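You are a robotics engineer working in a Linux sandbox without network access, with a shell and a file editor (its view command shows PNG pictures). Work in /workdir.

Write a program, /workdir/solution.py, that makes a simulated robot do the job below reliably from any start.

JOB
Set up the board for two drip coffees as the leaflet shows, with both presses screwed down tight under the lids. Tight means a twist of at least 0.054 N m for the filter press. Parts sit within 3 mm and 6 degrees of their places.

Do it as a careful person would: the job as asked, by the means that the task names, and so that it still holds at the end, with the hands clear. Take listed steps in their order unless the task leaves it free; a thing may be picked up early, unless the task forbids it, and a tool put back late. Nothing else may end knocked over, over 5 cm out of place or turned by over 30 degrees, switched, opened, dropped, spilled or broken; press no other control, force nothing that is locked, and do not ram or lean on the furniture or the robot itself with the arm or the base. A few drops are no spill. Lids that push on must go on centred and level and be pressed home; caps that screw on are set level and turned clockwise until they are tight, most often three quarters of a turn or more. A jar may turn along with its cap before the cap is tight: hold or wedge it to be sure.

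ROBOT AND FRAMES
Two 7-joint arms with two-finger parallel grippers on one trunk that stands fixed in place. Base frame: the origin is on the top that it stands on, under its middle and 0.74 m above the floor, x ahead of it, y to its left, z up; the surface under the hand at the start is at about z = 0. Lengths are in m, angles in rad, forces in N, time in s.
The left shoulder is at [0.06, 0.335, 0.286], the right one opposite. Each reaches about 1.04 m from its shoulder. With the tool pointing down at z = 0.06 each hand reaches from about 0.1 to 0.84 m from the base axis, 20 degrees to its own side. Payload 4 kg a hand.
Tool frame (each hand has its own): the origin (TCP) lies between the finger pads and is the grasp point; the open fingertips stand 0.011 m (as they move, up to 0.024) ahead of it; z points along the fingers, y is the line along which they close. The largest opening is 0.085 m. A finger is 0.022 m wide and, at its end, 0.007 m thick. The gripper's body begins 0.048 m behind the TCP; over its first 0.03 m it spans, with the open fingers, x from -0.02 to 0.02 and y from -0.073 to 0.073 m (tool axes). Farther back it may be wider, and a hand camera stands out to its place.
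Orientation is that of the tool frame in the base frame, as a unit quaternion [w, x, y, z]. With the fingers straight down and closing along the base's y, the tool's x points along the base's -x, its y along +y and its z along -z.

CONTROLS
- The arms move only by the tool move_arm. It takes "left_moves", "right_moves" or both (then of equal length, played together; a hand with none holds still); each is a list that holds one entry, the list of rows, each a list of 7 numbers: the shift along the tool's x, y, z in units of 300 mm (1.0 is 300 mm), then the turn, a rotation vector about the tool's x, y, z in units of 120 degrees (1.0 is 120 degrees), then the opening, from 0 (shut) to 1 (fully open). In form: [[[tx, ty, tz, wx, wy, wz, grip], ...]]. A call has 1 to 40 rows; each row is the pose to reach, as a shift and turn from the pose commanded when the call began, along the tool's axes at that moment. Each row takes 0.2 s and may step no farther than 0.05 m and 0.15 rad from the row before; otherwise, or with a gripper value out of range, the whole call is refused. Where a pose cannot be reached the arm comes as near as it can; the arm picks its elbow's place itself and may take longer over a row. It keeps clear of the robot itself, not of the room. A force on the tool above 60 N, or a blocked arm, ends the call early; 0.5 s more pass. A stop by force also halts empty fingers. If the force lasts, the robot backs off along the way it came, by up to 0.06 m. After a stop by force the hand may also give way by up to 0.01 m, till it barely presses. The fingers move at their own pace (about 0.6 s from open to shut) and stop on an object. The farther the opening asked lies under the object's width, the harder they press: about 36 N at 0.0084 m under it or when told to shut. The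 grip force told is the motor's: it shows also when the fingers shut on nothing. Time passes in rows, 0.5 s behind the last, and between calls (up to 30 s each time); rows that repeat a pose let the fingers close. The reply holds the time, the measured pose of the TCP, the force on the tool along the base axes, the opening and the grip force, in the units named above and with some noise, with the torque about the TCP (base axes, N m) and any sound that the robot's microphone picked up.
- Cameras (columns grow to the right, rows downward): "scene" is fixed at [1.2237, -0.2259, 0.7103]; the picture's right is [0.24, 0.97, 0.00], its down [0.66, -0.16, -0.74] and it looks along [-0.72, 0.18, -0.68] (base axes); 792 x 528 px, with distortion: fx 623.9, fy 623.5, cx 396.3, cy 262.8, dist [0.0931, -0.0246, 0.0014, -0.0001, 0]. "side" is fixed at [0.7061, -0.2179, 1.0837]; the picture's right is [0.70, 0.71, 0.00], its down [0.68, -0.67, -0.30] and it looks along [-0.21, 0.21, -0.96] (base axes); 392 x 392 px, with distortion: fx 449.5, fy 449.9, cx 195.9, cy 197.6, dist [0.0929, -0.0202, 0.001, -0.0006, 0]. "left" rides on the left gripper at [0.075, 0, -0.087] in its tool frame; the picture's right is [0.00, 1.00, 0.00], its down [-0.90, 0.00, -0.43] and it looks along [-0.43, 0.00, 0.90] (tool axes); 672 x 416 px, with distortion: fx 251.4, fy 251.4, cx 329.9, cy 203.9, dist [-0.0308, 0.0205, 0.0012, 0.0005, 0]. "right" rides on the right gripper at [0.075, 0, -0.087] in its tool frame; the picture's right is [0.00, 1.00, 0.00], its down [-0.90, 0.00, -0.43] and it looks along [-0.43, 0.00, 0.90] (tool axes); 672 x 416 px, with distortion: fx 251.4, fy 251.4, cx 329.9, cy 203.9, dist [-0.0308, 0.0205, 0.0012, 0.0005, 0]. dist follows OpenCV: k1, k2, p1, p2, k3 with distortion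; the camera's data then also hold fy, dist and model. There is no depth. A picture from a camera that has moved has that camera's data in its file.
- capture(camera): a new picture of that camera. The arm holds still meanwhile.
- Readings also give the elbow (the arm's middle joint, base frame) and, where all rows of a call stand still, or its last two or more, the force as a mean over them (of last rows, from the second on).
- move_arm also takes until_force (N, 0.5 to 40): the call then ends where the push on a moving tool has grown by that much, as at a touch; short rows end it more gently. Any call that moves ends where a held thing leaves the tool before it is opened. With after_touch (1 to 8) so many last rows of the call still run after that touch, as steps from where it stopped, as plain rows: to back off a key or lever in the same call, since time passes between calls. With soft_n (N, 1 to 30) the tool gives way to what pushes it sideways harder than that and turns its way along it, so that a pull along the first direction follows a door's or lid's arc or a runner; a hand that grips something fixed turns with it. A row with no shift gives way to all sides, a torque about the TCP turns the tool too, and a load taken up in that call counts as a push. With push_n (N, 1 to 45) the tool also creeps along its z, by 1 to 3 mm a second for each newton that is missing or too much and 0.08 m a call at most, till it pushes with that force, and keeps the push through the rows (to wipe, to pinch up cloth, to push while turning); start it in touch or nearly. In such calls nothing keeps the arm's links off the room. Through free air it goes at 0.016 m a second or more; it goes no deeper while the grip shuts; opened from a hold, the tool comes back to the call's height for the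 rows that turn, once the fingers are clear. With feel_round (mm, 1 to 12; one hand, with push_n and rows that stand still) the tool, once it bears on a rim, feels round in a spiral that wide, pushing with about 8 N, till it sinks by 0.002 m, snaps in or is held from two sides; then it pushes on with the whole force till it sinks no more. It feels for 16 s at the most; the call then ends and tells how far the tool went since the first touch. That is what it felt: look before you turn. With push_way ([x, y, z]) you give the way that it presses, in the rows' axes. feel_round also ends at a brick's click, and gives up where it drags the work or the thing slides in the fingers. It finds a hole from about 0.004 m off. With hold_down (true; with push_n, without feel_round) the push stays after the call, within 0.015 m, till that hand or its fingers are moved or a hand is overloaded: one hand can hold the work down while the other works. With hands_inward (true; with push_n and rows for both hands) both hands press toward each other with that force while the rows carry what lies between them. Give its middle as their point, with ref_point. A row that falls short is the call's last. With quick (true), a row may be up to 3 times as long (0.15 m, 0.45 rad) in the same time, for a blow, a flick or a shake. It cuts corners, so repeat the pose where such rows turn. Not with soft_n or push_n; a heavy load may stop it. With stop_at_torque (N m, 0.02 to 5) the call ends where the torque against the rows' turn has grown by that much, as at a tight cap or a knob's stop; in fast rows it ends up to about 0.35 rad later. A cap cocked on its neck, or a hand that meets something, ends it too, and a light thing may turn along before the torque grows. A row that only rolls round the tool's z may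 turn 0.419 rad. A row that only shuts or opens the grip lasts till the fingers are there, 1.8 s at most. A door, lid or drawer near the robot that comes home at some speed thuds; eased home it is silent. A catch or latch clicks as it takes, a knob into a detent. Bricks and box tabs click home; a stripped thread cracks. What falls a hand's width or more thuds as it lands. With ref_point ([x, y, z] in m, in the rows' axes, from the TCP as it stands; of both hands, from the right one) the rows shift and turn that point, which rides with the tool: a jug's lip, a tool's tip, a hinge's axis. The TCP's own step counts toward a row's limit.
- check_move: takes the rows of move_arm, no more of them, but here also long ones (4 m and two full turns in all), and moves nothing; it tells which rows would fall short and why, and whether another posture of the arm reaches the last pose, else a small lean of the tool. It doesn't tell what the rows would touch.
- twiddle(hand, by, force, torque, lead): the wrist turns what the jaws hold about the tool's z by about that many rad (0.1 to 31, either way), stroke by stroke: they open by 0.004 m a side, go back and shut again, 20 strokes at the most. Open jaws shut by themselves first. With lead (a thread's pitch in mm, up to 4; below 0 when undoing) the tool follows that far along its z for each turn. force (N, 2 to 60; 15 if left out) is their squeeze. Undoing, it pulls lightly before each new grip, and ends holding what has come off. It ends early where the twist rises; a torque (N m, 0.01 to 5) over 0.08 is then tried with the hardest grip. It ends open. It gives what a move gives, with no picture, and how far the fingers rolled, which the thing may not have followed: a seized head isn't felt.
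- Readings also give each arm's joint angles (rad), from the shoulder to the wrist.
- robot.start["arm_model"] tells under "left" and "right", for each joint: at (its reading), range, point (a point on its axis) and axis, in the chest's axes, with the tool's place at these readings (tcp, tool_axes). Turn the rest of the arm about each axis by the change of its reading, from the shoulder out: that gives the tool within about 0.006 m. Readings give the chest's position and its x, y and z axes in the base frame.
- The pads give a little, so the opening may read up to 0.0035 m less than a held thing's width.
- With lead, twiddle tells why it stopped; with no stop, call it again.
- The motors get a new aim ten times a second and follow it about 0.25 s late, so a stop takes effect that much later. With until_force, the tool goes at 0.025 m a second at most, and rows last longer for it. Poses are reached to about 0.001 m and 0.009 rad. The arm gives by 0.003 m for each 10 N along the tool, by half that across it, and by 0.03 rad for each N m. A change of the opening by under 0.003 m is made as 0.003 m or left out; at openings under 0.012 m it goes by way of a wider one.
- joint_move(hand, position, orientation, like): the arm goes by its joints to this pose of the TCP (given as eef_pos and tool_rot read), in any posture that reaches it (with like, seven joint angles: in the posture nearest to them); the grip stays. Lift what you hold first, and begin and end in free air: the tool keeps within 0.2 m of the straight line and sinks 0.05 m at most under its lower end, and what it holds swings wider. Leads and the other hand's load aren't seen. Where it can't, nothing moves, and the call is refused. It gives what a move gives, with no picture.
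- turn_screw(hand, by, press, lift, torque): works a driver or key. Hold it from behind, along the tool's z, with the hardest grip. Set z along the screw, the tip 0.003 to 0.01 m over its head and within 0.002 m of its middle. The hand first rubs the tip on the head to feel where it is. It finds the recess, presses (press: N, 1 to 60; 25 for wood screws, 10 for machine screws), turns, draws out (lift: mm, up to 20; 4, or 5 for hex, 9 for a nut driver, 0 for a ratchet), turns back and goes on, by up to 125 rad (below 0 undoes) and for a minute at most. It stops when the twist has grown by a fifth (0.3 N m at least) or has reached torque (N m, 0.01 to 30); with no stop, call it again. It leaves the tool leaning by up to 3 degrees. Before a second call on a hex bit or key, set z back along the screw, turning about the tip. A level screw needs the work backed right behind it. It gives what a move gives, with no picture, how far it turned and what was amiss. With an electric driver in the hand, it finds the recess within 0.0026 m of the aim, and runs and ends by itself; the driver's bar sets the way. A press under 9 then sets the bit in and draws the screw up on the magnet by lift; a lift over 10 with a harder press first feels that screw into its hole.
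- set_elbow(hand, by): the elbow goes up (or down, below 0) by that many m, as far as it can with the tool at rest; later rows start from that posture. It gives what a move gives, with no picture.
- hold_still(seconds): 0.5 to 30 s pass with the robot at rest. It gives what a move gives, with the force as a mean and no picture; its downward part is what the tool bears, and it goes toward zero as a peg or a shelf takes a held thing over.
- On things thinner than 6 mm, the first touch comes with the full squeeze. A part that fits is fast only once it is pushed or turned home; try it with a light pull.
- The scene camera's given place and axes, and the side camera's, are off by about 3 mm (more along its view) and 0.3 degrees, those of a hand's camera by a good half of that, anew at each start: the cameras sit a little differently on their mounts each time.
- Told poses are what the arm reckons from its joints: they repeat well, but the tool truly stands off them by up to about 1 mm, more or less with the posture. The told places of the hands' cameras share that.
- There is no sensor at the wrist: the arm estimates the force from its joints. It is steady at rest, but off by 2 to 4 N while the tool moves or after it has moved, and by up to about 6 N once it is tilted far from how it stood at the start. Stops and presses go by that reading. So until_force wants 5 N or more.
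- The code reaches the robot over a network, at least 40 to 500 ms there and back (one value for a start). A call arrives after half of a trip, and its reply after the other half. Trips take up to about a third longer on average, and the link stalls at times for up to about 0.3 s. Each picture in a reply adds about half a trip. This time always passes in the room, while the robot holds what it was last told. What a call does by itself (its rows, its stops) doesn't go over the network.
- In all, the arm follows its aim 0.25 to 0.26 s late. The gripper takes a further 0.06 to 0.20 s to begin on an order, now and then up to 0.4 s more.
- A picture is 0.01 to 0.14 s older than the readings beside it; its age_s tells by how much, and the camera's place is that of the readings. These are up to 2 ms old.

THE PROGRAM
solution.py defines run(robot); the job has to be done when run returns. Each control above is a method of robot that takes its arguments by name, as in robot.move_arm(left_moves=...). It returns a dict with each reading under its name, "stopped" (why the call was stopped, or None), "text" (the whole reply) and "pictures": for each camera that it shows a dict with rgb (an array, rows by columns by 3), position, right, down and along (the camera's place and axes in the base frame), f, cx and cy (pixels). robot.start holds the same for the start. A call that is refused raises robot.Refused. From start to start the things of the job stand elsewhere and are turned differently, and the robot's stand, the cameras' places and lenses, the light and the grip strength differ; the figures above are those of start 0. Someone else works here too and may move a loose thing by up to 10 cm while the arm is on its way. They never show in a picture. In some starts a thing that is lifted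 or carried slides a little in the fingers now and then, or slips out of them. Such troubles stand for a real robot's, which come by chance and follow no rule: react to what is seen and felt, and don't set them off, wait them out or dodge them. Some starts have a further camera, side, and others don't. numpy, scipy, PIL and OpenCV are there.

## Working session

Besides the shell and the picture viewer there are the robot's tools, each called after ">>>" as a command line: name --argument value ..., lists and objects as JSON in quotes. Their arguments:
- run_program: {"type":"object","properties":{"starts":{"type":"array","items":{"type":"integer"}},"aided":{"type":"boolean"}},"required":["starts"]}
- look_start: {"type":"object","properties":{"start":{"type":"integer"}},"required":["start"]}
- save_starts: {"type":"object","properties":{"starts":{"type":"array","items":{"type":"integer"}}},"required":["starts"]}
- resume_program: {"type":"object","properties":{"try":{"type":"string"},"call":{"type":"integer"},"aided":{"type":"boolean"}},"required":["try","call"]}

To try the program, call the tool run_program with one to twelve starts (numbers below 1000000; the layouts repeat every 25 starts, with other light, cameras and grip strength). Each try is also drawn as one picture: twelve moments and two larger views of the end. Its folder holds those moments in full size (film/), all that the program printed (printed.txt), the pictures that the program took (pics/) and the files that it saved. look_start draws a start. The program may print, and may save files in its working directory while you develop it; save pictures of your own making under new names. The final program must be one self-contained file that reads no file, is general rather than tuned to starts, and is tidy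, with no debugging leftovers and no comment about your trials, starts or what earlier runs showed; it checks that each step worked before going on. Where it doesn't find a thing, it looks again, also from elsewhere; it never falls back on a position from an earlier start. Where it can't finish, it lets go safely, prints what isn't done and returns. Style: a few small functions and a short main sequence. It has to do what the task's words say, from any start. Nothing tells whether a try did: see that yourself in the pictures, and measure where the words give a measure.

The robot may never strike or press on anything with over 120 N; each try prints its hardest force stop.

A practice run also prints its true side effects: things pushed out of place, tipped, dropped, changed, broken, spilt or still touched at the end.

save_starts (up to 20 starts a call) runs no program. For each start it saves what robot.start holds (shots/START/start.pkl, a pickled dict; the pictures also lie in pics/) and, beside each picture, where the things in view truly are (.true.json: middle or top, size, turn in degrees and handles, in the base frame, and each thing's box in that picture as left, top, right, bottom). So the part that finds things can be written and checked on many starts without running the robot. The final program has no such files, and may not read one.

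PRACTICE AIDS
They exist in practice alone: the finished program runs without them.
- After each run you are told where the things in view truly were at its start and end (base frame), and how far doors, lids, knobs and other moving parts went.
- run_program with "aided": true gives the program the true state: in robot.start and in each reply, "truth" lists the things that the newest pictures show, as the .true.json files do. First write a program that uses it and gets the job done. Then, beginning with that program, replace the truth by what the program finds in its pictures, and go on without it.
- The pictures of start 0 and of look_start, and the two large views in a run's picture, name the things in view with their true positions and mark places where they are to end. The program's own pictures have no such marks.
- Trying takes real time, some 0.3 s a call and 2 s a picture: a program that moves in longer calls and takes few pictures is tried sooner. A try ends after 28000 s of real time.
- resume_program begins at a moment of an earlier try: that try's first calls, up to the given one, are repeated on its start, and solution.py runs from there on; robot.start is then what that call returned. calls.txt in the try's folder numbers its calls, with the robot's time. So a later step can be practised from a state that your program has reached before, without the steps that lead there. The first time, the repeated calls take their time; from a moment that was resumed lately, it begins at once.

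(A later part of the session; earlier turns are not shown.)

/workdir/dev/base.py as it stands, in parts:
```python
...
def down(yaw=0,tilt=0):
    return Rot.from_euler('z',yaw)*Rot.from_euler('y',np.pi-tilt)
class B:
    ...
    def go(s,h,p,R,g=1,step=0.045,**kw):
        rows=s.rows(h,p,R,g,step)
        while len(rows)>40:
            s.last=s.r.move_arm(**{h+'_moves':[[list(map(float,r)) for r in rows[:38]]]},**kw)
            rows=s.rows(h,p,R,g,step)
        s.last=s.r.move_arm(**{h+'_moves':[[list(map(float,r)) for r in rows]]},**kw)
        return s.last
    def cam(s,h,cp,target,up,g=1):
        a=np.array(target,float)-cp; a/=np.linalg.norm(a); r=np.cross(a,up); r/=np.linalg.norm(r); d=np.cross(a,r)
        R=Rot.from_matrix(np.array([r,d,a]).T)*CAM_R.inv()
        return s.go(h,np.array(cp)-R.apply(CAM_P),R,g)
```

View /workdir/runs/003_start0/film.png

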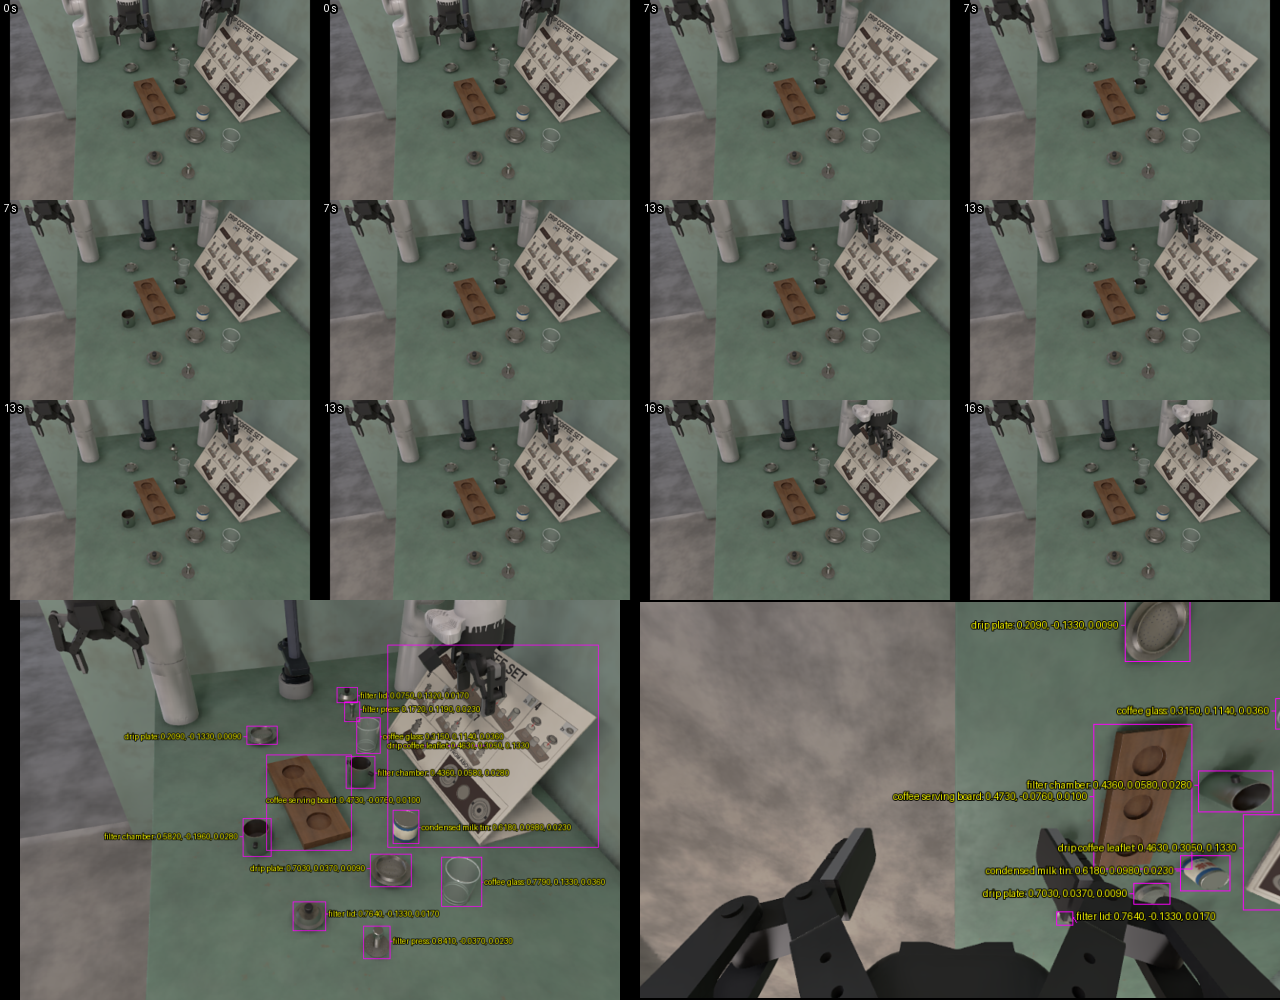

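```bash
cd /workdir; python3 -c "
import cv2, numpy as np
ims=[cv2.imread(f'runs/003_start0/pics/{i:03d}_left.png')[::-1,::-1] for i in (5,7,9,12,14,16)]
cv2.imwrite('v/a.png',np.vstack([np.hstack(ims[k:k+2]) for k in (0,2,4)]))
"
```

```text
(no output)
```

View /workdir/v/a.png

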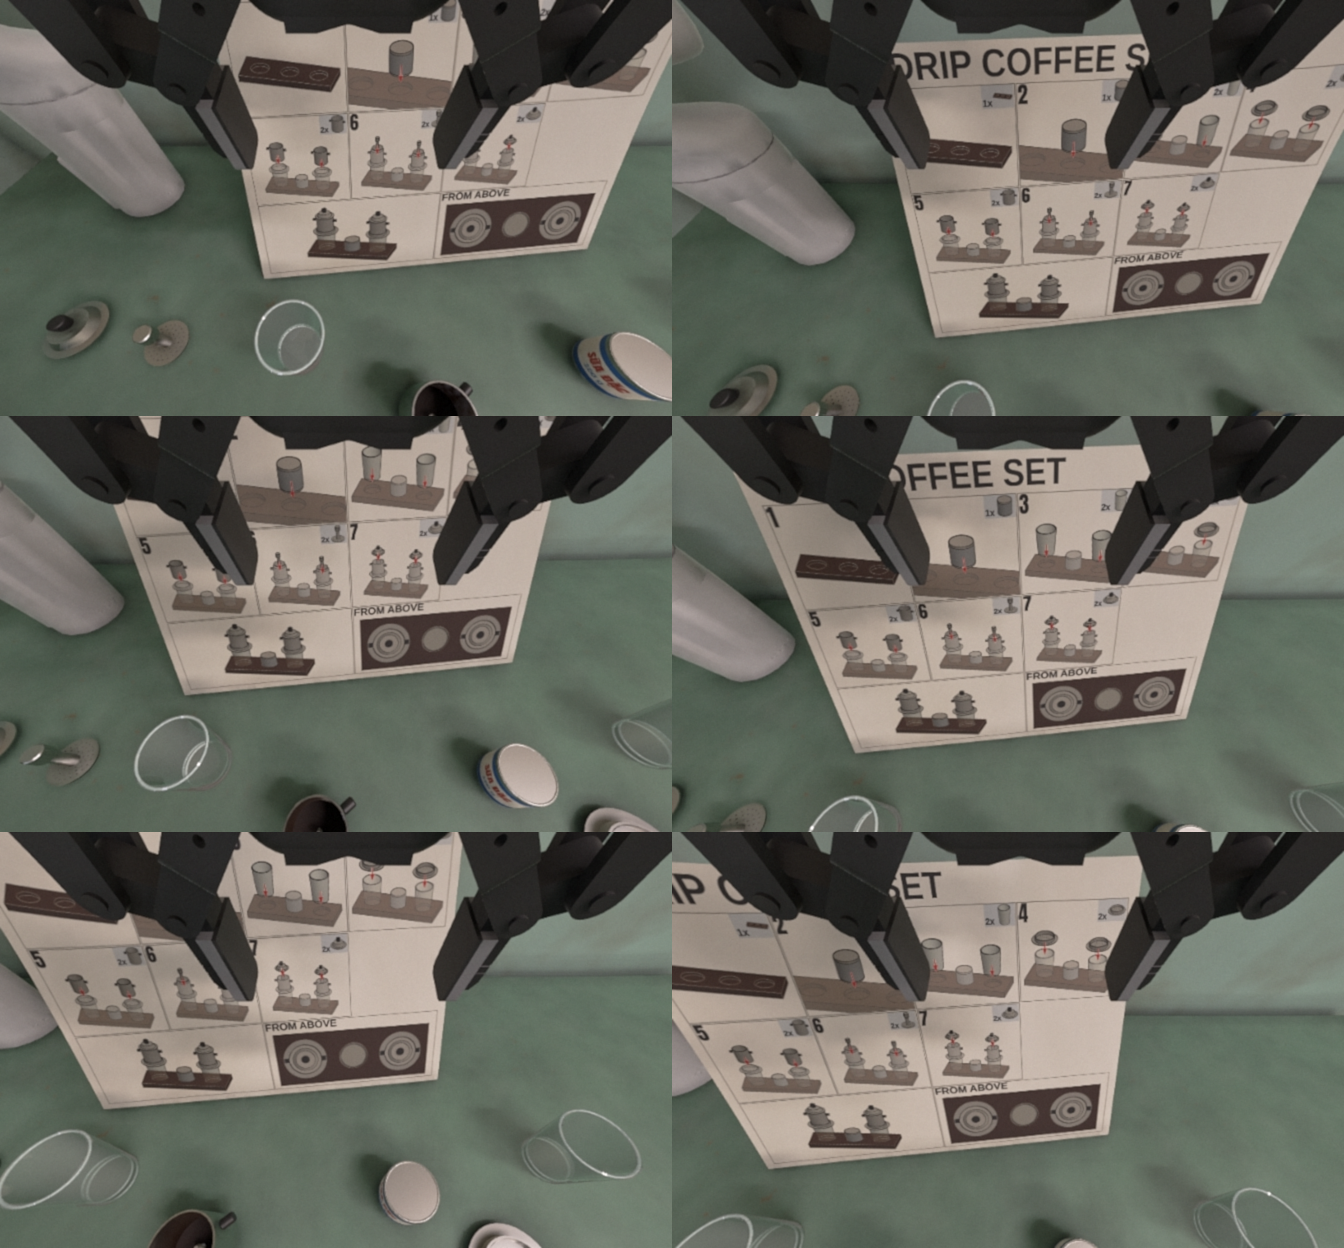

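```bash
cd /workdir; cat dev/base.py > solution.py; cat >> solution.py <<'E'
def run(robot):
    b=B(robot)
    b.go('right',[0.35,-0.4,0.3],down())
    r=b.go('left',[0.45,0.05,0.36],down(np.pi/2))
    Y=Rot.from_euler('z',6,degrees=True); a=np.radians(54)
    ex=Y.apply([1,0,0]); eu=Y.apply([0,np.cos(a),np.sin(a)]); n=Y.apply([0,-np.sin(a),np.cos(a)])
    o=np.array([0.463,0.305,0.133])
    for u,v in ((-0.15,0.07),(-0.05,0.07),(0.05,0.07),(0.15,0.07),(0.05,-0.025),(-0.05,-0.025),(-0.15,-0.025),(-0.1,-0.09),(0.1,-0.09)):
        t=o+ex*u+eu*v
        c=t+n*0.15+eu*0.02
        d=(t+eu*0.0)-c
        r=b.cam('left',c,c+d,[0,0,-1.0])
        print(r['stopped'],r['left_eef_pos'])
        r=robot.capture(camera='left')
    b.go('left',[0.45,0.05,0.36],down(np.pi/2))
    b.go('left',[0.35,0.3,0.4],down(0))
    # parts, with the right hand
    for t in ([0.582,-0.196,0.03],[0.473,-0.076,0.02],[0.618,0.098,0.03],[0.703,0.037,0.01],[0.764,-0.133,0.02],[0.841,-0.037,0.02],[0.779,0.133,0.04]):
        t=np.array(t)
        b.go('right',[t[0]-0.08,t[1],0.2],down(0))
        r=b.cam('right',t+[-0.03,0,0.17],t+[0.02,0,0],[-1,0,0])
        print(r['stopped'],r['right_eef_pos'])
        r=robot.capture(camera='right')
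    b.go('right',[0.6,-0.3,0.25],down(0))
    b.go('right',[0.6,-0.35,0.2],down(np.pi/2))
    for t in ([0.582,-0.196,0.03],[0.764,-0.133,0.02],[0.841,-0.037,0.02],[0.703,0.037,0.01]):
        t=np.array(t)
        r=b.cam('right',t+[0,-0.16,0.12],t+[0,0.08,0.0],[0,0,-1])
        print(r['stopped'],r['right_eef_pos'])
        r=robot.capture(camera='right')
        r=b.cam('right',t+[0,-0.16,0.2],t+[0,0.08,0.08],[0,0,-1])
E
```

```text
(no output)
```

>>> run_program --starts '[0]'

```text
start 0: the program ran to its end; ended at 62 s after 57 calls; force stops 0; side effects: none; picture: runs/004_start0/film.png
truly, at the start (base frame, m): coffee serving board middle [0.473, -0.076, 0.01], turned 7.0 degrees; coffee glass middle [0.315, 0.114, 0.036], turned -118.0 degrees; drip plate middle [0.209, -0.133, 0.009], turned 119.0 degrees; filter chamber middle [0.436, 0.058, 0.028], turned 36.0 degrees; filter lid middle [0.075, 0.132, 0.017], turned -52.0 degrees; coffee glass middle [0.779, 0.133, 0.036], turned 116.0 degrees; drip plate middle [0.703, 0.037, 0.009], turned 3.0 degrees; filter chamber middle [0.582, -0.196, 0.028], turned 168.0 degrees; filter lid middle [0.764, -0.133, 0.017], turned -178.0 degrees; condensed milk tin middle [0.618, 0.098, 0.023], turned -72.0 degrees; filter press middle [0.172, 0.119, 0.023], turned 132.0 degrees; filter press middle [0.841, -0.037, 0.023], turned 134.0 degrees; drip coffee leaflet middle [0.463, 0.305, 0.133], turned 6.0 degrees
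truly, at the end (base frame, m): coffee serving board middle [0.473, -0.076, 0.01], turned 7.0 degrees; coffee glass middle [0.315, 0.114, 0.036], turned -118.0 degrees; drip plate middle [0.209, -0.133, 0.009], turned 119.0 degrees; filter chamber middle [0.436, 0.058, 0.028], turned 36.0 degrees; filter lid middle [0.075, 0.132, 0.017], turned -52.0 degrees; coffee glass middle [0.779, 0.133, 0.036], turned 116.0 degrees; drip plate middle [0.703, 0.037, 0.009], turned 3.0 degrees; filter chamber middle [0.582, -0.196, 0.028], turned 168.0 degrees; filter lid middle [0.764, -0.133, 0.017], turned -178.0 degrees; condensed milk tin middle [0.618, 0.098, 0.023], turned -72.0 degrees; filter press middle [0.172, 0.119, 0.023], turned 132.0 degrees; filter press middle [0.841, -0.037, 0.023], turned 134.0 degrees; drip coffee leaflet middle [0.464, 0.322, 0.133], turned 5.0 degrees
None [0.311, 0.3228, 0.2406]
None [0.4108, 0.3323, 0.2394]
None [0.5091, 0.3424, 0.2395]
None [0.6087, 0.3535, 0.2394]
None [0.5149, 0.2866, 0.1626]
None [0.4158, 0.2768, 0.1633]
None [0.3159, 0.266, 0.1622]
None [0.371, 0.2327, 0.1102]
None [0.5686, 0.255, 0.1099]
None [0.6132, -0.1958, 0.1031]
None [0.5041, -0.0751, 0.0916]
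None [0.6078, 0.0976, 0.1381]
None [0.656, 0.0362, 0.1622]
None [0.727, -0.1338, 0.1582]
None [0.7284, -0.1278, 0.1586]
None [0.7238, -0.1037, 0.1605]
None [0.5978, -0.3211, 0.2227]
None [0.5964, -0.3176, 0.2204]
None [0.5983, -0.3153, 0.2195]
None [0.6011, -0.3059, 0.2156]
```

```bash
cd /workdir; ls runs/004_start0/pics/*.png; python3 -c "
import cv2, numpy as np,glob
f=sorted(glob.glob('runs/004_start0/pics/*_left.png'))[1:]
ims=[cv2.resize(cv2.imread(i)[::-1,::-1][90:330,200:490],None,fx=2,fy=2,interpolation=cv2.INTER_CUBIC) for i in f]
cv2.imwrite('v/a.png',np.vstack([np.hstack(ims[k:k+3]) for k in (0,3,6)]))
f=sorted(glob.glob('runs/004_start0/pics/*_right.png'))[1:7]
ims=[cv2.imread(i) for i in f]
cv2.imwrite('v/b.png',np.vstack([np.hstack(ims[k:k+2]) for k in (0,2,4)]))
"
```

```text
runs/004_start0/pics/000_left.png
runs/004_start0/pics/000_right.png
runs/004_start0/pics/000_scene.png
runs/004_start0/pics/000_side.png
runs/004_start0/pics/005_left.png
runs/004_start0/pics/007_left.png
runs/004_start0/pics/010_left.png
runs/004_start0/pics/012_left.png
runs/004_start0/pics/014_left.png
runs/004_start0/pics/016_left.png
runs/004_start0/pics/019_left.png
runs/004_start0/pics/021_left.png
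runs/004_start0/pics/023_left.png
runs/004_start0/pics/030_right.png
runs/004_start0/pics/034_right.png
runs/004_start0/pics/037_right.png
runs/004_start0/pics/041_right.png
runs/004_start0/pics/045_right.png
runs/004_start0/pics/048_right.png
runs/004_start0/pics/051_right.png
runs/004_start0/pics/056_right.png
runs/004_start0/pics/059_right.png
runs/004_start0/pics/063_right.png
runs/004_start0/pics/066_right.png
```

View /workdir/v/a.png

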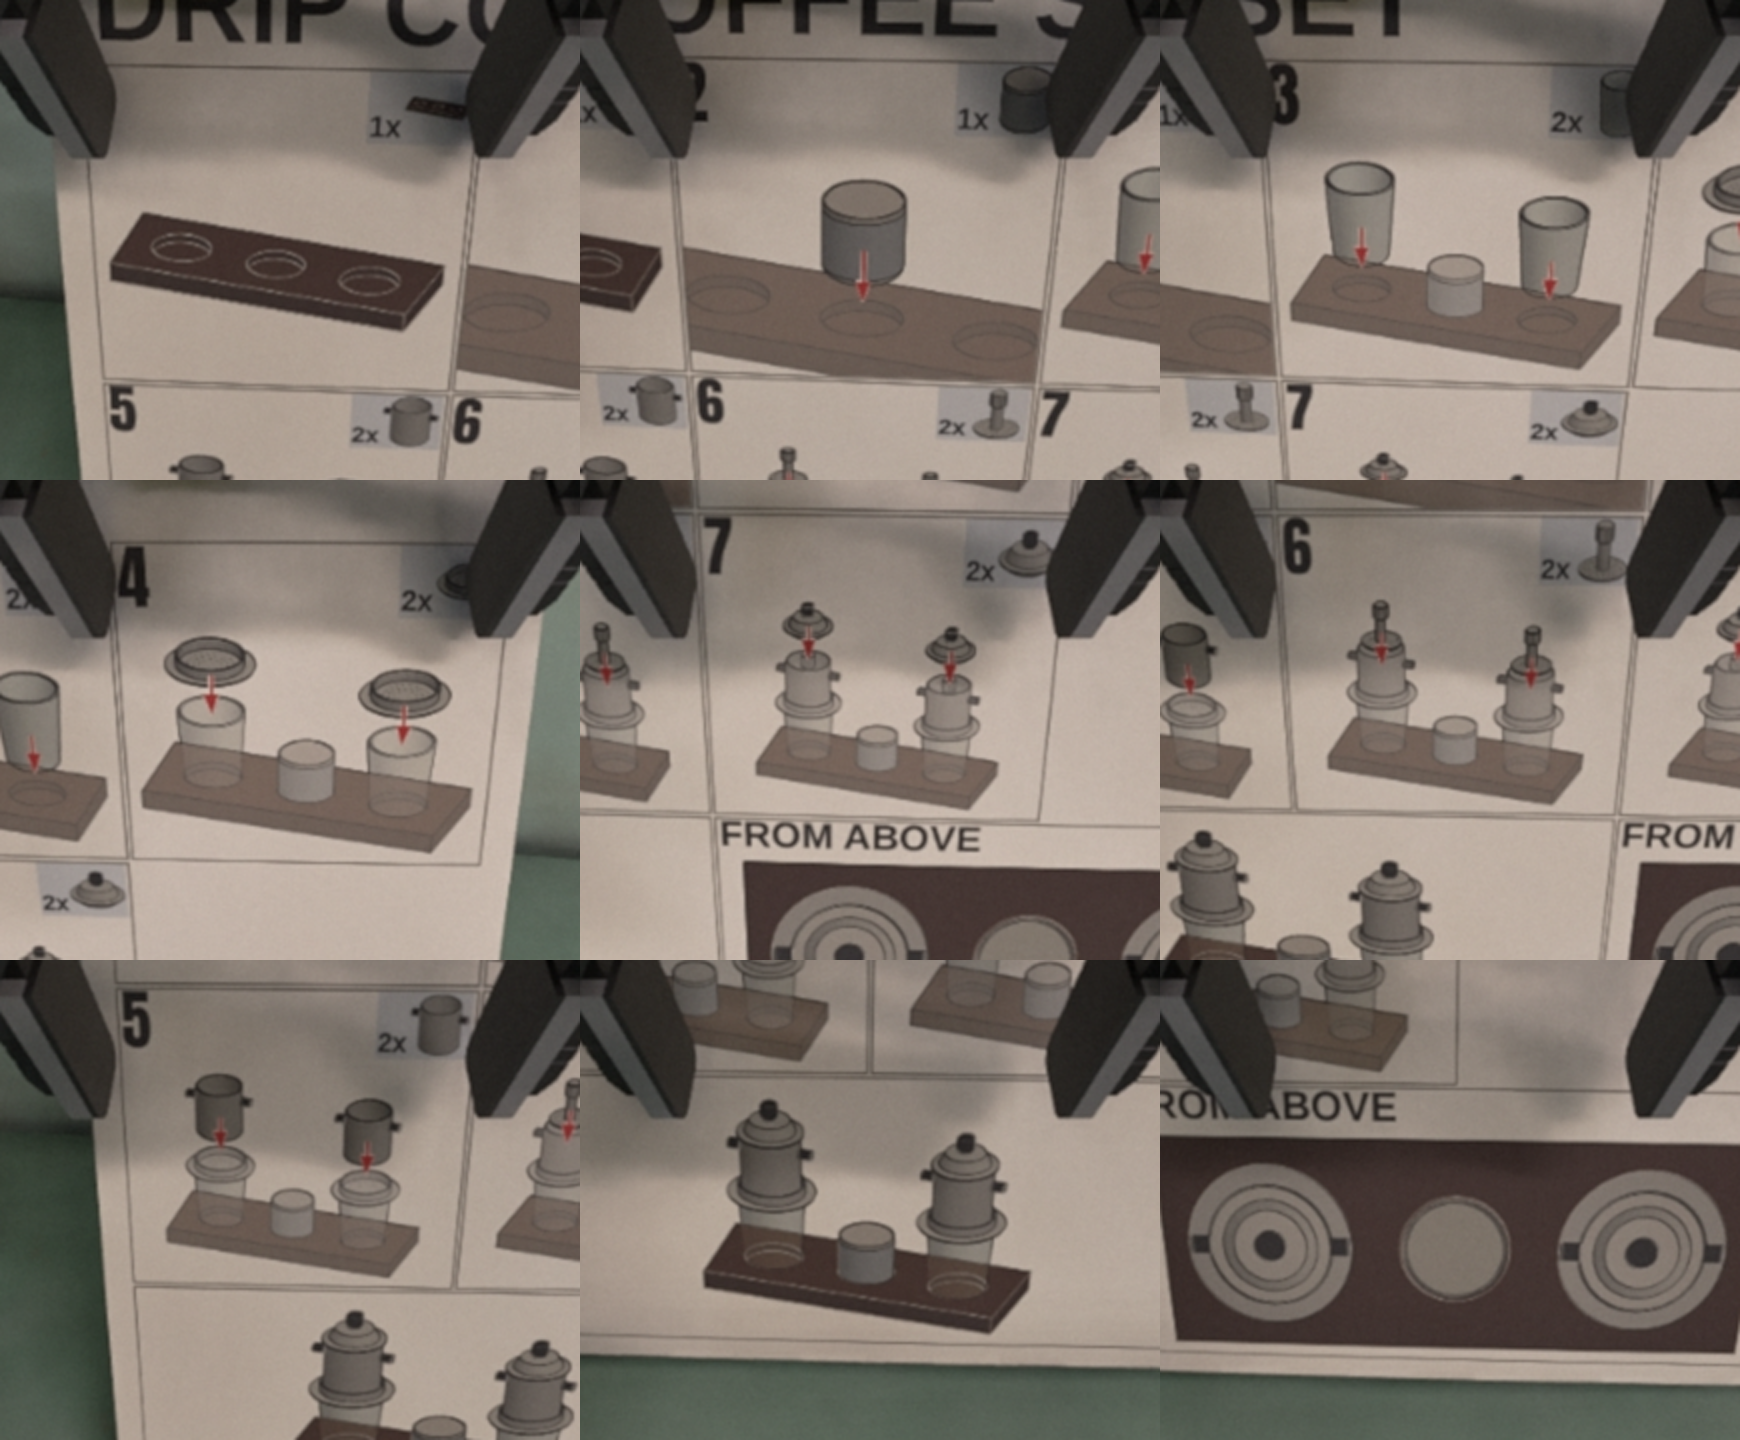

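View /workdir/v/b.png

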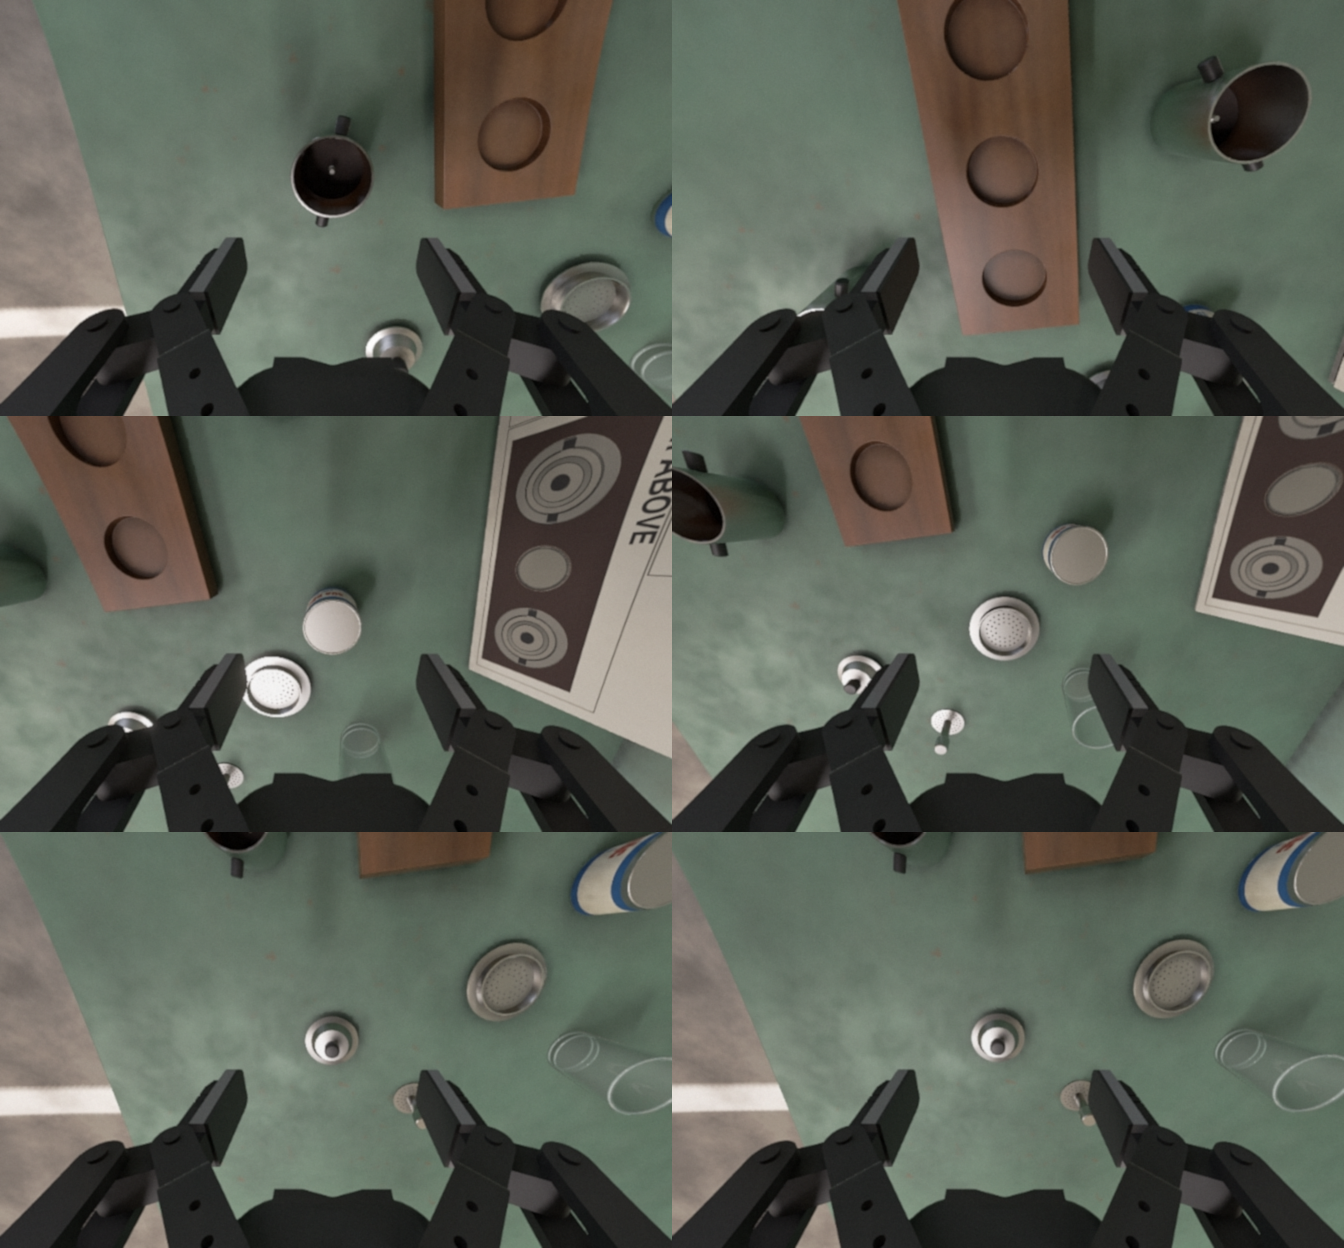

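```bash
cd /workdir; cat > dev/k0.py <<'E'
import pickle,numpy as np
from scipy.spatial.transform import Rotation as Rot
np.set_printoptions(precision=4,suppress=True,linewidth=150)
def fk(m,q):
    R=np.eye(3);t=np.zeros(3);P=[];A=[]
    for i in range(7):
        p=np.array(m['point'][i]);a=np.array(m['axis'][i])
        P.append(R@p+t);A.append(R@a)
        Ri=Rot.from_rotvec(a/np.linalg.norm(a)*(q[i]-m['at'][i])).as_matrix()
        t=R@(p-Ri@p)+t;R=R@Ri
    return np.array(P),np.array(A),R@np.array(m['tcp'])+t,R@np.array(m['tool_axes']).T
for i in (0,7):
  s=pickle.load(open(f'shots/{i}/start.pkl','rb'))
  print(s['chest position'],s['chest axes'])
  for h in ('left','right'):
    P,A,t,R=fk(s['arm_model'][h],np.zeros(7)); print(h);print(np.hstack([P,A]));print(t);print(R)
for i in range(40):
  s=pickle.load(open(f'shots/{i}/start.pkl','rb')); print(i,s['chest position'],s['left_joint angles'],s['right_joint angles'], s['pictures']['left']['f'], s['pictures']['left']['rgb'].shape, s['pictures']['scene']['f'])
E
python3 dev/k0.py | cut -c1-190 | head -75; grep -A0 "" runs/004_start0/calls.txt | tail -3
```

```text
[0.0001, -0.0001, 0.2858] [[1.0, -0.0002, 0.0], [0.0002, 1.0, 0.0], [0.0, 0.0, 1.0]]
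left
[[ 0.06    0.33   -0.1283  0.      0.     -1.    ]
 [ 0.06    0.3354  0.     -0.      1.      0.    ]
 [ 0.06    0.3417  0.2104  0.      0.      1.    ]
 [ 0.06    0.3354  0.4208  0.      1.     -0.    ]
 [ 0.06    0.329   0.6292  0.0002  0.      1.    ]
 [ 0.06    0.3288  0.7351 -0.      1.     -0.0001]
 [ 0.06    0.3286  0.9026  0.0002 -0.      1.    ]]
[0.06   0.3286 1.0446]
[[-1.     -0.0001  0.0002]
 [ 0.0001 -1.     -0.    ]
 [ 0.0002 -0.      1.    ]]
right
[[ 0.06   -0.33   -0.1283  0.      0.      1.    ]
 [ 0.06   -0.3354  0.      0.0001  1.      0.    ]
 [ 0.06   -0.3418  0.2104 -0.0001  0.     -1.    ]
 [ 0.06   -0.3354  0.4208  0.0001  1.      0.0001]
 [ 0.06   -0.329   0.6293 -0.0001  0.0001 -1.    ]
 [ 0.0601 -0.3289  0.7352  0.0001  1.      0.0001]
 [ 0.0601 -0.3286  0.9026 -0.0001  0.     -1.    ]]
[ 0.0601 -0.3286  1.0447]
[[-1.     -0.0002  0.0001]
 [ 0.0002 -1.     -0.    ]
 [ 0.0001 -0.      1.    ]]
[-0.0001, -0.0001, 0.2857] [[1.0, 0.0004, 0.0], [-0.0004, 1.0, 0.0], [0.0, 0.0, 1.0]]
left
[[ 0.06    0.33   -0.1283  0.      0.     -1.    ]
 [ 0.06    0.3354  0.      0.      1.      0.    ]
 [ 0.06    0.3418  0.2104  0.0001 -0.      1.    ]
 [ 0.06    0.3353  0.4208  0.0001  1.     -0.    ]
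 [ 0.0601  0.329   0.6292  0.0001  0.      1.    ]
 [ 0.06    0.3288  0.7352  0.0001  1.     -0.0001]
 [ 0.0601  0.3287  0.9026  0.      0.0001  1.    ]]
[0.0601 0.3288 1.0447]
[[-1.     -0.0001  0.    ]
 [ 0.0001 -1.      0.0001]
 [ 0.      0.0001  1.    ]]
right
[[ 0.06   -0.33   -0.1283  0.      0.      1.    ]
 [ 0.06   -0.3354  0.     -0.      1.      0.    ]
 [ 0.06   -0.3418  0.2104 -0.      0.     -1.    ]
 [ 0.06   -0.3353  0.4208  0.      1.     -0.    ]
 [ 0.06   -0.329   0.6291 -0.      0.     -1.    ]
 [ 0.0599 -0.3288  0.7351 -0.0001  1.      0.    ]
 [ 0.0599 -0.3287  0.9026  0.      0.     -1.    ]]
[ 0.0599 -0.3287  1.0446]
[[-1.  0. -0.]
 [-0. -1. -0.]
 [-0. -0.  1.]]
0 [0.0001, -0.0001, 0.2858] [-0.024, 0.213, -0.454, 1.688, 0.098, 1.262, 2.691] [0.005, 0.372, -0.651, 1.566, 0.23, 1.281, 2.452] 251.4 (416, 672, 3) 623.9
1 [0.0001, -0.0001, 0.2859] [0.183, 0.614, -0.51, 1.225, 0.291, 1.374, 2.471] [0.6, 0.433, 1.129, 1.583, -0.398, 1.377, -2.571] 251.4 (416, 672, 3) 515.2
2 [0.0001, -0.0001, 0.286] [-0.721, 0.461, -1.237, 1.531, 0.436, 1.461, 2.611] [-0.003, 0.408, -0.656, 1.655, 0.267, 1.169, 2.423] 251.4 (416, 672, 3) 561.2
3 [0.0001, 0.0, 0.2859] [-0.637, 0.476, -1.161, 1.55, 0.44, 1.407, 2.585] [0.202, 0.422, -0.531, 1.41, 0.213, 1.367, 2.403] 251.4 (416, 672, 3) 561.6
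4 [0.0002, 0.0, 0.2857] [0.145, 0.417, -0.56, 1.503, 0.227, 1.285, 2.412] [-0.864, 0.67, -1.583, 1.628, 0.67, 1.534, 2.389] 251.4 (416, 672, 3) 692.9
5 [0.0001, 0.0001, 0.2858] [0.255, 0.387, -0.426, 1.386, 0.159, 1.401, 2.463] [-0.555, 0.456, -0.969, 1.688, 0.398, 1.211, 2.632] 251.4 (416, 672, 3) 692.9
6 [-0.0, -0.0001, 0.2859] [-0.168, 0.363, -0.831, 1.578, 0.271, 1.321, 2.436] [-0.719, 0.733, -1.475, 1.67, 0.738, 1.431, 2.292] 251.4 (416, 672, 3) 692.9
7 [-0.0001, -0.0001, 0.2857] [-0.414, 0.415, -0.7, 1.511, 0.274, 1.311, 2.829] [0.188, 0.426, -0.539, 1.443, 0.22, 1.33, 2.402] 251.4 (416, 672, 3) 532.0
8 [0.0002, -0.0, 0.2859] [-0.312, 0.45, -0.742, 1.609, 0.321, 1.208, 2.646] [0.178, 0.422, -0.531, 1.487, 0.218, 1.292, 2.412] 251.4 (416, 672, 3) 491.2
9 [-0.0, -0.0002, 0.2859] [-0.164, 0.337, -0.808, 1.543, 0.248, 1.368, 2.473] [-0.244, 0.326, -0.819, 1.703, 0.251, 1.218, 2.508] 251.4 (416, 672, 3) 552.8
10 [-0.0, -0.0, 0.2858] [-0.08, 0.346, -0.667, 1.684, 0.227, 1.19, 2.499] [-0.782, 0.689, -1.522, 1.632, 0.691, 1.492, 2.351] 251.4 (416, 672, 3) 540.3
11 [0.0001, 0.0002, 0.2858] [0.175, 0.422, -0.522, 1.524, 0.218, 1.253, 2.417] [2.135, -0.541, 1.314, 1.74, 0.522, 1.555, 2.272] 251.4 (416, 672, 3) 535.8
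12 [0.0001, -0.0002, 0.2859] [-0.592, 0.571, -1.196, 1.606, 0.543, 1.34, 2.463] [0.044, 0.408, -0.639, 1.58, 0.255, 1.237, 2.414] 251.4 (416, 672, 3) 596.4
13 [-0.0001, 0.0, 0.2859] [-0.714, 0.583, -1.295, 1.665, 0.576, 1.34, 2.464] [0.152, 0.414, -0.569, 1.452, 0.225, 1.34, 2.407] 251.4 (416, 672, 3) 570.5
14 [0.0001, 0.0, 0.2859] [-0.087, 0.286, -0.607, 1.688, 0.173, 1.222, 2.581] [-0.408, 0.583, -1.031, 1.573, 0.517, 1.281, 2.44] 251.4 (416, 672, 3) 692.9
15 [0.0001, 0.0001, 0.2859] [-0.363, 0.421, 0.41, 1.401, -0.168, 1.354, -2.365] [0.895, 0.463, 0.03, 1.377, -0.014, 1.3, 2.276] 251.4 (416, 672, 3) 416.4
16 [-0.0001, 0.0001, 0.2857] [-0.162, 0.365, -0.831, 1.576, 0.276, 1.321, 2.44] [-0.59, 0.648, -1.353, 1.522, 0.632, 1.478, 2.365] 251.4 (416, 672, 3) 604.8
17 [-0.0, -0.0002, 0.2858] [0.175, 0.436, -0.515, 1.564, 0.225, 1.201, 2.412] [-0.716, 0.707, -1.471, 1.635, 0.707, 1.456, 2.32] 251.4 (416, 672, 3) 692.9
18 [-0.0002, -0.0, 0.2856] [-0.374, 0.503, -0.82, 1.438, 0.368, 1.36, 2.681] [-0.239, 0.269, -0.808, 1.513, 0.194, 1.443, 2.566] 251.4 (416, 672, 3) 692.9
19 [-0.0001, 0.0001, 0.2858] [-0.557, 0.503, -1.058, 1.637, 0.456, 1.274, 2.555] [0.344, 0.452, -0.379, 1.417, 0.169, 1.3, 2.409] 251.4 (416, 672, 3) 538.6
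20 [0.0001, -0.0, 0.2859] [-0.365, 0.593, -1.086, 1.44, 0.524, 1.419, 2.416] [0.112, 0.412, -0.602, 1.485, 0.237, 1.318, 2.405] 251.4 (416, 672, 3) 495.3
21 [-0.0, 0.0001, 0.2859] [0.546, 0.572, 1.187, 1.368, -0.527, 1.539, -2.546] [0.466, 0.218, -0.274, 1.482, 0.059, 1.447, 2.398] 251.4 (416, 672, 3) 577.2
22 [-0.0001, -0.0, 0.2858] [0.429, 0.216, -0.304, 1.557, 0.065, 1.379, 2.403] [0.602, 0.518, 1.148, 1.51, -0.476, 1.419, -2.573] 251.4 (416, 672, 3) 474.6
23 [0.0, -0.0002, 0.2858] [-0.049, 0.276, -0.586, 1.588, 0.155, 1.326, 2.581] [-0.541, 0.579, -1.204, 1.531, 0.543, 1.408, 2.443] 251.4 (416, 672, 3) 555.8
24 [-0.0001, -0.0001, 0.2856] [-0.037, 0.37, -0.759, 1.405, 0.253, 1.466, 2.428] [-0.826, 0.738, -1.564, 1.707, 0.745, 1.466, 2.309] 251.4 (416, 672, 3) 692.9
55 61.4 s move_arm
56 61.5 s capture
57 62.3 s move_arm
```

```bash
cd /workdir; cat > dev/base.py <<'E'
import numpy as np, cv2, pickle
from scipy.spatial.transform import Rotation as Rot, Slerp
np.set_printoptions(precision=4,suppress=True,linewidth=170)
SH={'left':np.array([0.06,0.33,0.286]),'right':np.array([0.06,-0.33,0.286])}
SG={'left':1,'right':-1}
def Rz(a): return Rot.from_rotvec([0,0,a]).as_matrix()
def Ry(a): return Rot.from_rotvec([0,a,0]).as_matrix()
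def qR(q): return Rot.from_quat([q[1],q[2],q[3],q[0]]).as_matrix()
def Rq(R):
    q=Rot.from_matrix(R).as_quat(); return [float(q[3]),float(q[0]),float(q[1]),float(q[2])]
def wrap(a): return (a+np.pi)%(2*np.pi)-np.pi
def tool(h,t=0,roll=0): return Rz(h)@Ry(np.pi-t)@Rz(np.pi+roll)
def posture(h,p,R):
    w=np.array(p)-0.3095*R[:,2]-SH[h]; az=np.arctan2(w[1],w[0]); d=np.linalg.norm(w)
    a,b=0.4208,0.3143
    q4=np.arccos(np.clip((d*d-a*a-b*b)/(2*a*b),-1,1))
    q2=np.arctan2(np.hypot(w[0],w[1]),w[2])-np.arctan2(b*np.sin(q4),a+b*np.cos(q4))
    M=(Rz(az)@Ry(q2+q4)).T@R@Rz(np.pi)
    q6=np.arccos(np.clip(M[2,2],-1,1)); q5=np.arctan2(M[1,2],M[0,2]); q7=np.arctan2(M[2,1],-M[2,0])
    if abs(q5)>np.pi/2: q5,q6,q7=wrap(q5+np.pi),-q6,wrap(q7+np.pi)
    s=SG[h]
    return np.array([-s*az,q2,0,q4,s*q5,q6,s*q7])
def azim(h,p): return np.arctan2(p[1]-SH[h][1],p[0]-SH[h][0])
class B:
    def __init__(s,robot):
        s.r=robot; s.last=robot.start; s.g={h:min(1,robot.start[h+'_gripper_width']/0.085) if robot.start[h+'_gripper_force']<5 else 0 for h in SH}
    def pose(s,h): return np.array(s.last[h+'_eef_pos']),qR(s.last[h+'_tool_rot'])
    def rows(s,h,way,step=0.045,ang=0.14):
        p0,R0=s.pose(h); pa,Ra=p0,R0; rows=[]
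        for p,R in way:
            p=np.array(p,float); w=Rot.from_matrix(Ra.T@R).as_rotvec()
            n=max(1,int(np.ceil(max(np.linalg.norm(p-pa)/step,np.linalg.norm(w)/ang))))
            for k in range(1,n+1):
                pk=pa+(p-pa)*k/n; Rk=Ra@Rot.from_rotvec(w*k/n).as_matrix()
                rows.append([float(v) for v in [*(R0.T@(pk-p0)/0.3),*(Rot.from_matrix(R0.T@Rk).as_rotvec()/np.radians(120)),s.g[h]]])
            pa,Ra=p,R
        return rows
    def go(s,h,p,R=None,g=None,step=0.045,hold=0,**kw):
        if g is not None: s.g[h]=float(np.clip(g/0.085,0,1))
        if R is None: R=s.pose(h)[1]
        rows=s.rows(h,[(p,R)],step); rows+=rows[-1:]*hold
        s.last=s.r.move_arm(**{h+'_moves':[rows]},**kw)
        if s.last['stopped']: print('stopped:',s.last['stopped'])
        return s.last
    def grip(s,h,g):
        s.g[h]=float(np.clip(g/0.085,0,1))
        s.last=s.r.move_arm(**{h+'_moves':[[[0,0,0,0,0,0,s.g[h]]]]})
        return s.last[h+'_gripper_width'],s.last[h+'_gripper_force']
    def jm(s,h,p,R):
        q=posture(h,p,R)
        s.last=s.r.joint_move(hand=h,position=[float(v) for v in p],orientation=Rq(R),like=[float(v) for v in q])
        print('jm',h,q,s.last[h+'_joint angles'],s.last['stopped'],s.last['time_s'])
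    def say(s,h,tag=''):
        l=s.last; print(tag,l['time_s'],h,l[h+'_eef_pos'],l[h+'_tool_rot'],'F',l[h+'_force'],'T',l[h+'_ft_torque'],'w',l[h+'_gripper_width'],l[h+'_gripper_force'],'q',l[h+'_joint angles'])
    def cap(s,c):
        r=s.r.capture(camera=c); return r
E
cat dev/base.py > solution.py; cat >> solution.py <<'E'
def run(robot):
    b=B(robot)
    b.jm('right',[0.42,-0.25,0.3],tool(0.2))
    b.jm('left',[0.36,0.25,0.36],tool(0))
    # left camera looks sideways at (0.45,-0.05,0.3)
    RL=tool(-1.0,np.radians(115))
    S=np.array([0.52,-0.06,0.32])
    b.jm('left',S-RL@np.array([0,0,0.075]),RL)
    for name,t,z,g in (('plate',[0.209,-0.133],0.024,0.075),('chamber',[0.582,-0.196],0.048,0.07),('lid',[0.764,-0.133],0.038,0.04)):
        t=np.array(t); hd=azim('right',t)
        if name=='chamber': hd=np.radians(-12)
        b.go('right',[0.5,-0.25,0.25],tool(hd))
        b.go('right',[*t,0.12],tool(hd),g=g); b.say('right')
        b.go('right',[*t,0.07],tool(hd)); b.say('right'); b.cap('right')
        b.go('right',[*t,z+0.01],tool(hd),step=0.02); b.say('right')
        print(name,b.grip('right',0)); b.cap('right'); b.say('right')
        b.go('right',[*t,0.15]); b.say('right')
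        b.go('right',[0.52,-0.2,0.34],tool(0.5));b.go('right',S+[0,0,0.02],tool(0.5)); b.say('right');b.cap('left')
        b.go('right',S+[0,0,0.07]);b.cap('left')
        b.go('right',S+[0,0,-0.01]);b.cap('left')
        b.go('right',[0.52,-0.2,0.3],tool(hd));b.go('right',[*t,0.12]);b.go('right',[*t,z+0.01],step=0.02); b.grip('right',g); b.go('right',[*t,0.15])
    print(b.last['text'])
E
```

```text
(no output)
```

>>> run_program --starts '[0]' --aided true

```text
start 0: the program crashed; ended at 17 s after 3 calls; force stops 0; side effects: none; picture: runs/005_start0/film.png
truly, at the start (base frame, m): coffee serving board middle [0.473, -0.076, 0.01], turned 7.0 degrees; coffee glass middle [0.315, 0.114, 0.036], turned -118.0 degrees; drip plate middle [0.209, -0.133, 0.009], turned 119.0 degrees; filter chamber middle [0.436, 0.058, 0.028], turned 36.0 degrees; filter lid middle [0.075, 0.132, 0.017], turned -52.0 degrees; coffee glass middle [0.779, 0.133, 0.036], turned 116.0 degrees; drip plate middle [0.703, 0.037, 0.009], turned 3.0 degrees; filter chamber middle [0.582, -0.196, 0.028], turned 168.0 degrees; filter lid middle [0.764, -0.133, 0.017], turned -178.0 degrees; condensed milk tin middle [0.618, 0.098, 0.023], turned -72.0 degrees; filter press middle [0.172, 0.119, 0.023], turned 132.0 degrees; filter press middle [0.841, -0.037, 0.023], turned 134.0 degrees; drip coffee leaflet middle [0.463, 0.305, 0.133], turned 6.0 degrees
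truly, at the end (base frame, m): coffee serving board middle [0.473, -0.076, 0.01], turned 7.0 degrees; coffee glass middle [0.315, 0.114, 0.036], turned -118.0 degrees; drip plate middle [0.209, -0.133, 0.009], turned 119.0 degrees; filter chamber middle [0.436, 0.058, 0.028], turned 36.0 degrees; filter lid middle [0.075, 0.132, 0.017], turned -52.0 degrees; coffee glass middle [0.779, 0.133, 0.036], turned 116.0 degrees; drip plate middle [0.703, 0.037, 0.009], turned 3.0 degrees; filter chamber middle [0.582, -0.196, 0.028], turned 168.0 degrees; filter lid middle [0.764, -0.133, 0.017], turned -178.0 degrees; condensed milk tin middle [0.618, 0.098, 0.023], turned -72.0 degrees; filter press middle [0.172, 0.119, 0.023], turned 132.0 degrees; filter press middle [0.841, -0.037, 0.023], turned 134.0 degrees; drip coffee leaflet middle [0.463, 0.305, 0.133], turned 6.0 degrees
jm right [ 0.2187  0.1627  0.      1.7043  0.      1.2746 -0.0187] [0.187, 0.164, -0.031, 1.702, 0.003, 1.276, -0.019] None 7.9
jm left [ 0.2606 -0.0038  0.      1.6935  0.      1.4518 -0.2606] [0.086, 0.002, -0.168, 1.686, -0.002, 1.454, -0.255] None 17.2
Traceback (most recent call last):
  File "solution.py", line 64, in run
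    b.jm('left',S-RL@np.array([0,0,0.075]),RL)
    ~~~~^^^^^^^^^^^^^^^^^^^^^^^^^^^^^^^^^^^^^^
  File "solution.py", line 51, in jm
    s.last=s.r.joint_move(hand=h,position=[float(v) for v in p],orientation=Rq(R),like=[float(v) for v in q])
           ~~~~~~~~~~~~~~^^^^^^^^^^^^^^^^^^^^^^^^^^^^^^^^^^^^^^^^^^^^^^^^^^^^^^^^^^^^^^^^^^^^^^^^^^^^^^^^^^^^
Refused: it found no way there; nothing moved
```

```bash
cd /workdir; python3 - <<'E'
s=open('solution.py').read()
s=s.replace("RL=tool(-1.0,np.radians(115))","RL=tool(-0.7,np.radians(90),np.pi/2)").replace("S=np.array([0.52,-0.06,0.32])","S=np.array([0.58,-0.04,0.34])").replace("S-RL@np.array([0,0,0.075])","S-RL@np.array([0.02,0,0.06])").replace("[0.52,-0.2,0.34]","[0.58,-0.2,0.36]").replace("[0.52,-0.2,0.3]","[0.58,-0.2,0.34]").replace("tool(0.5)","tool(0.0)")
open('solution.py','w').write(s)
E
```

```text
(no output)
```

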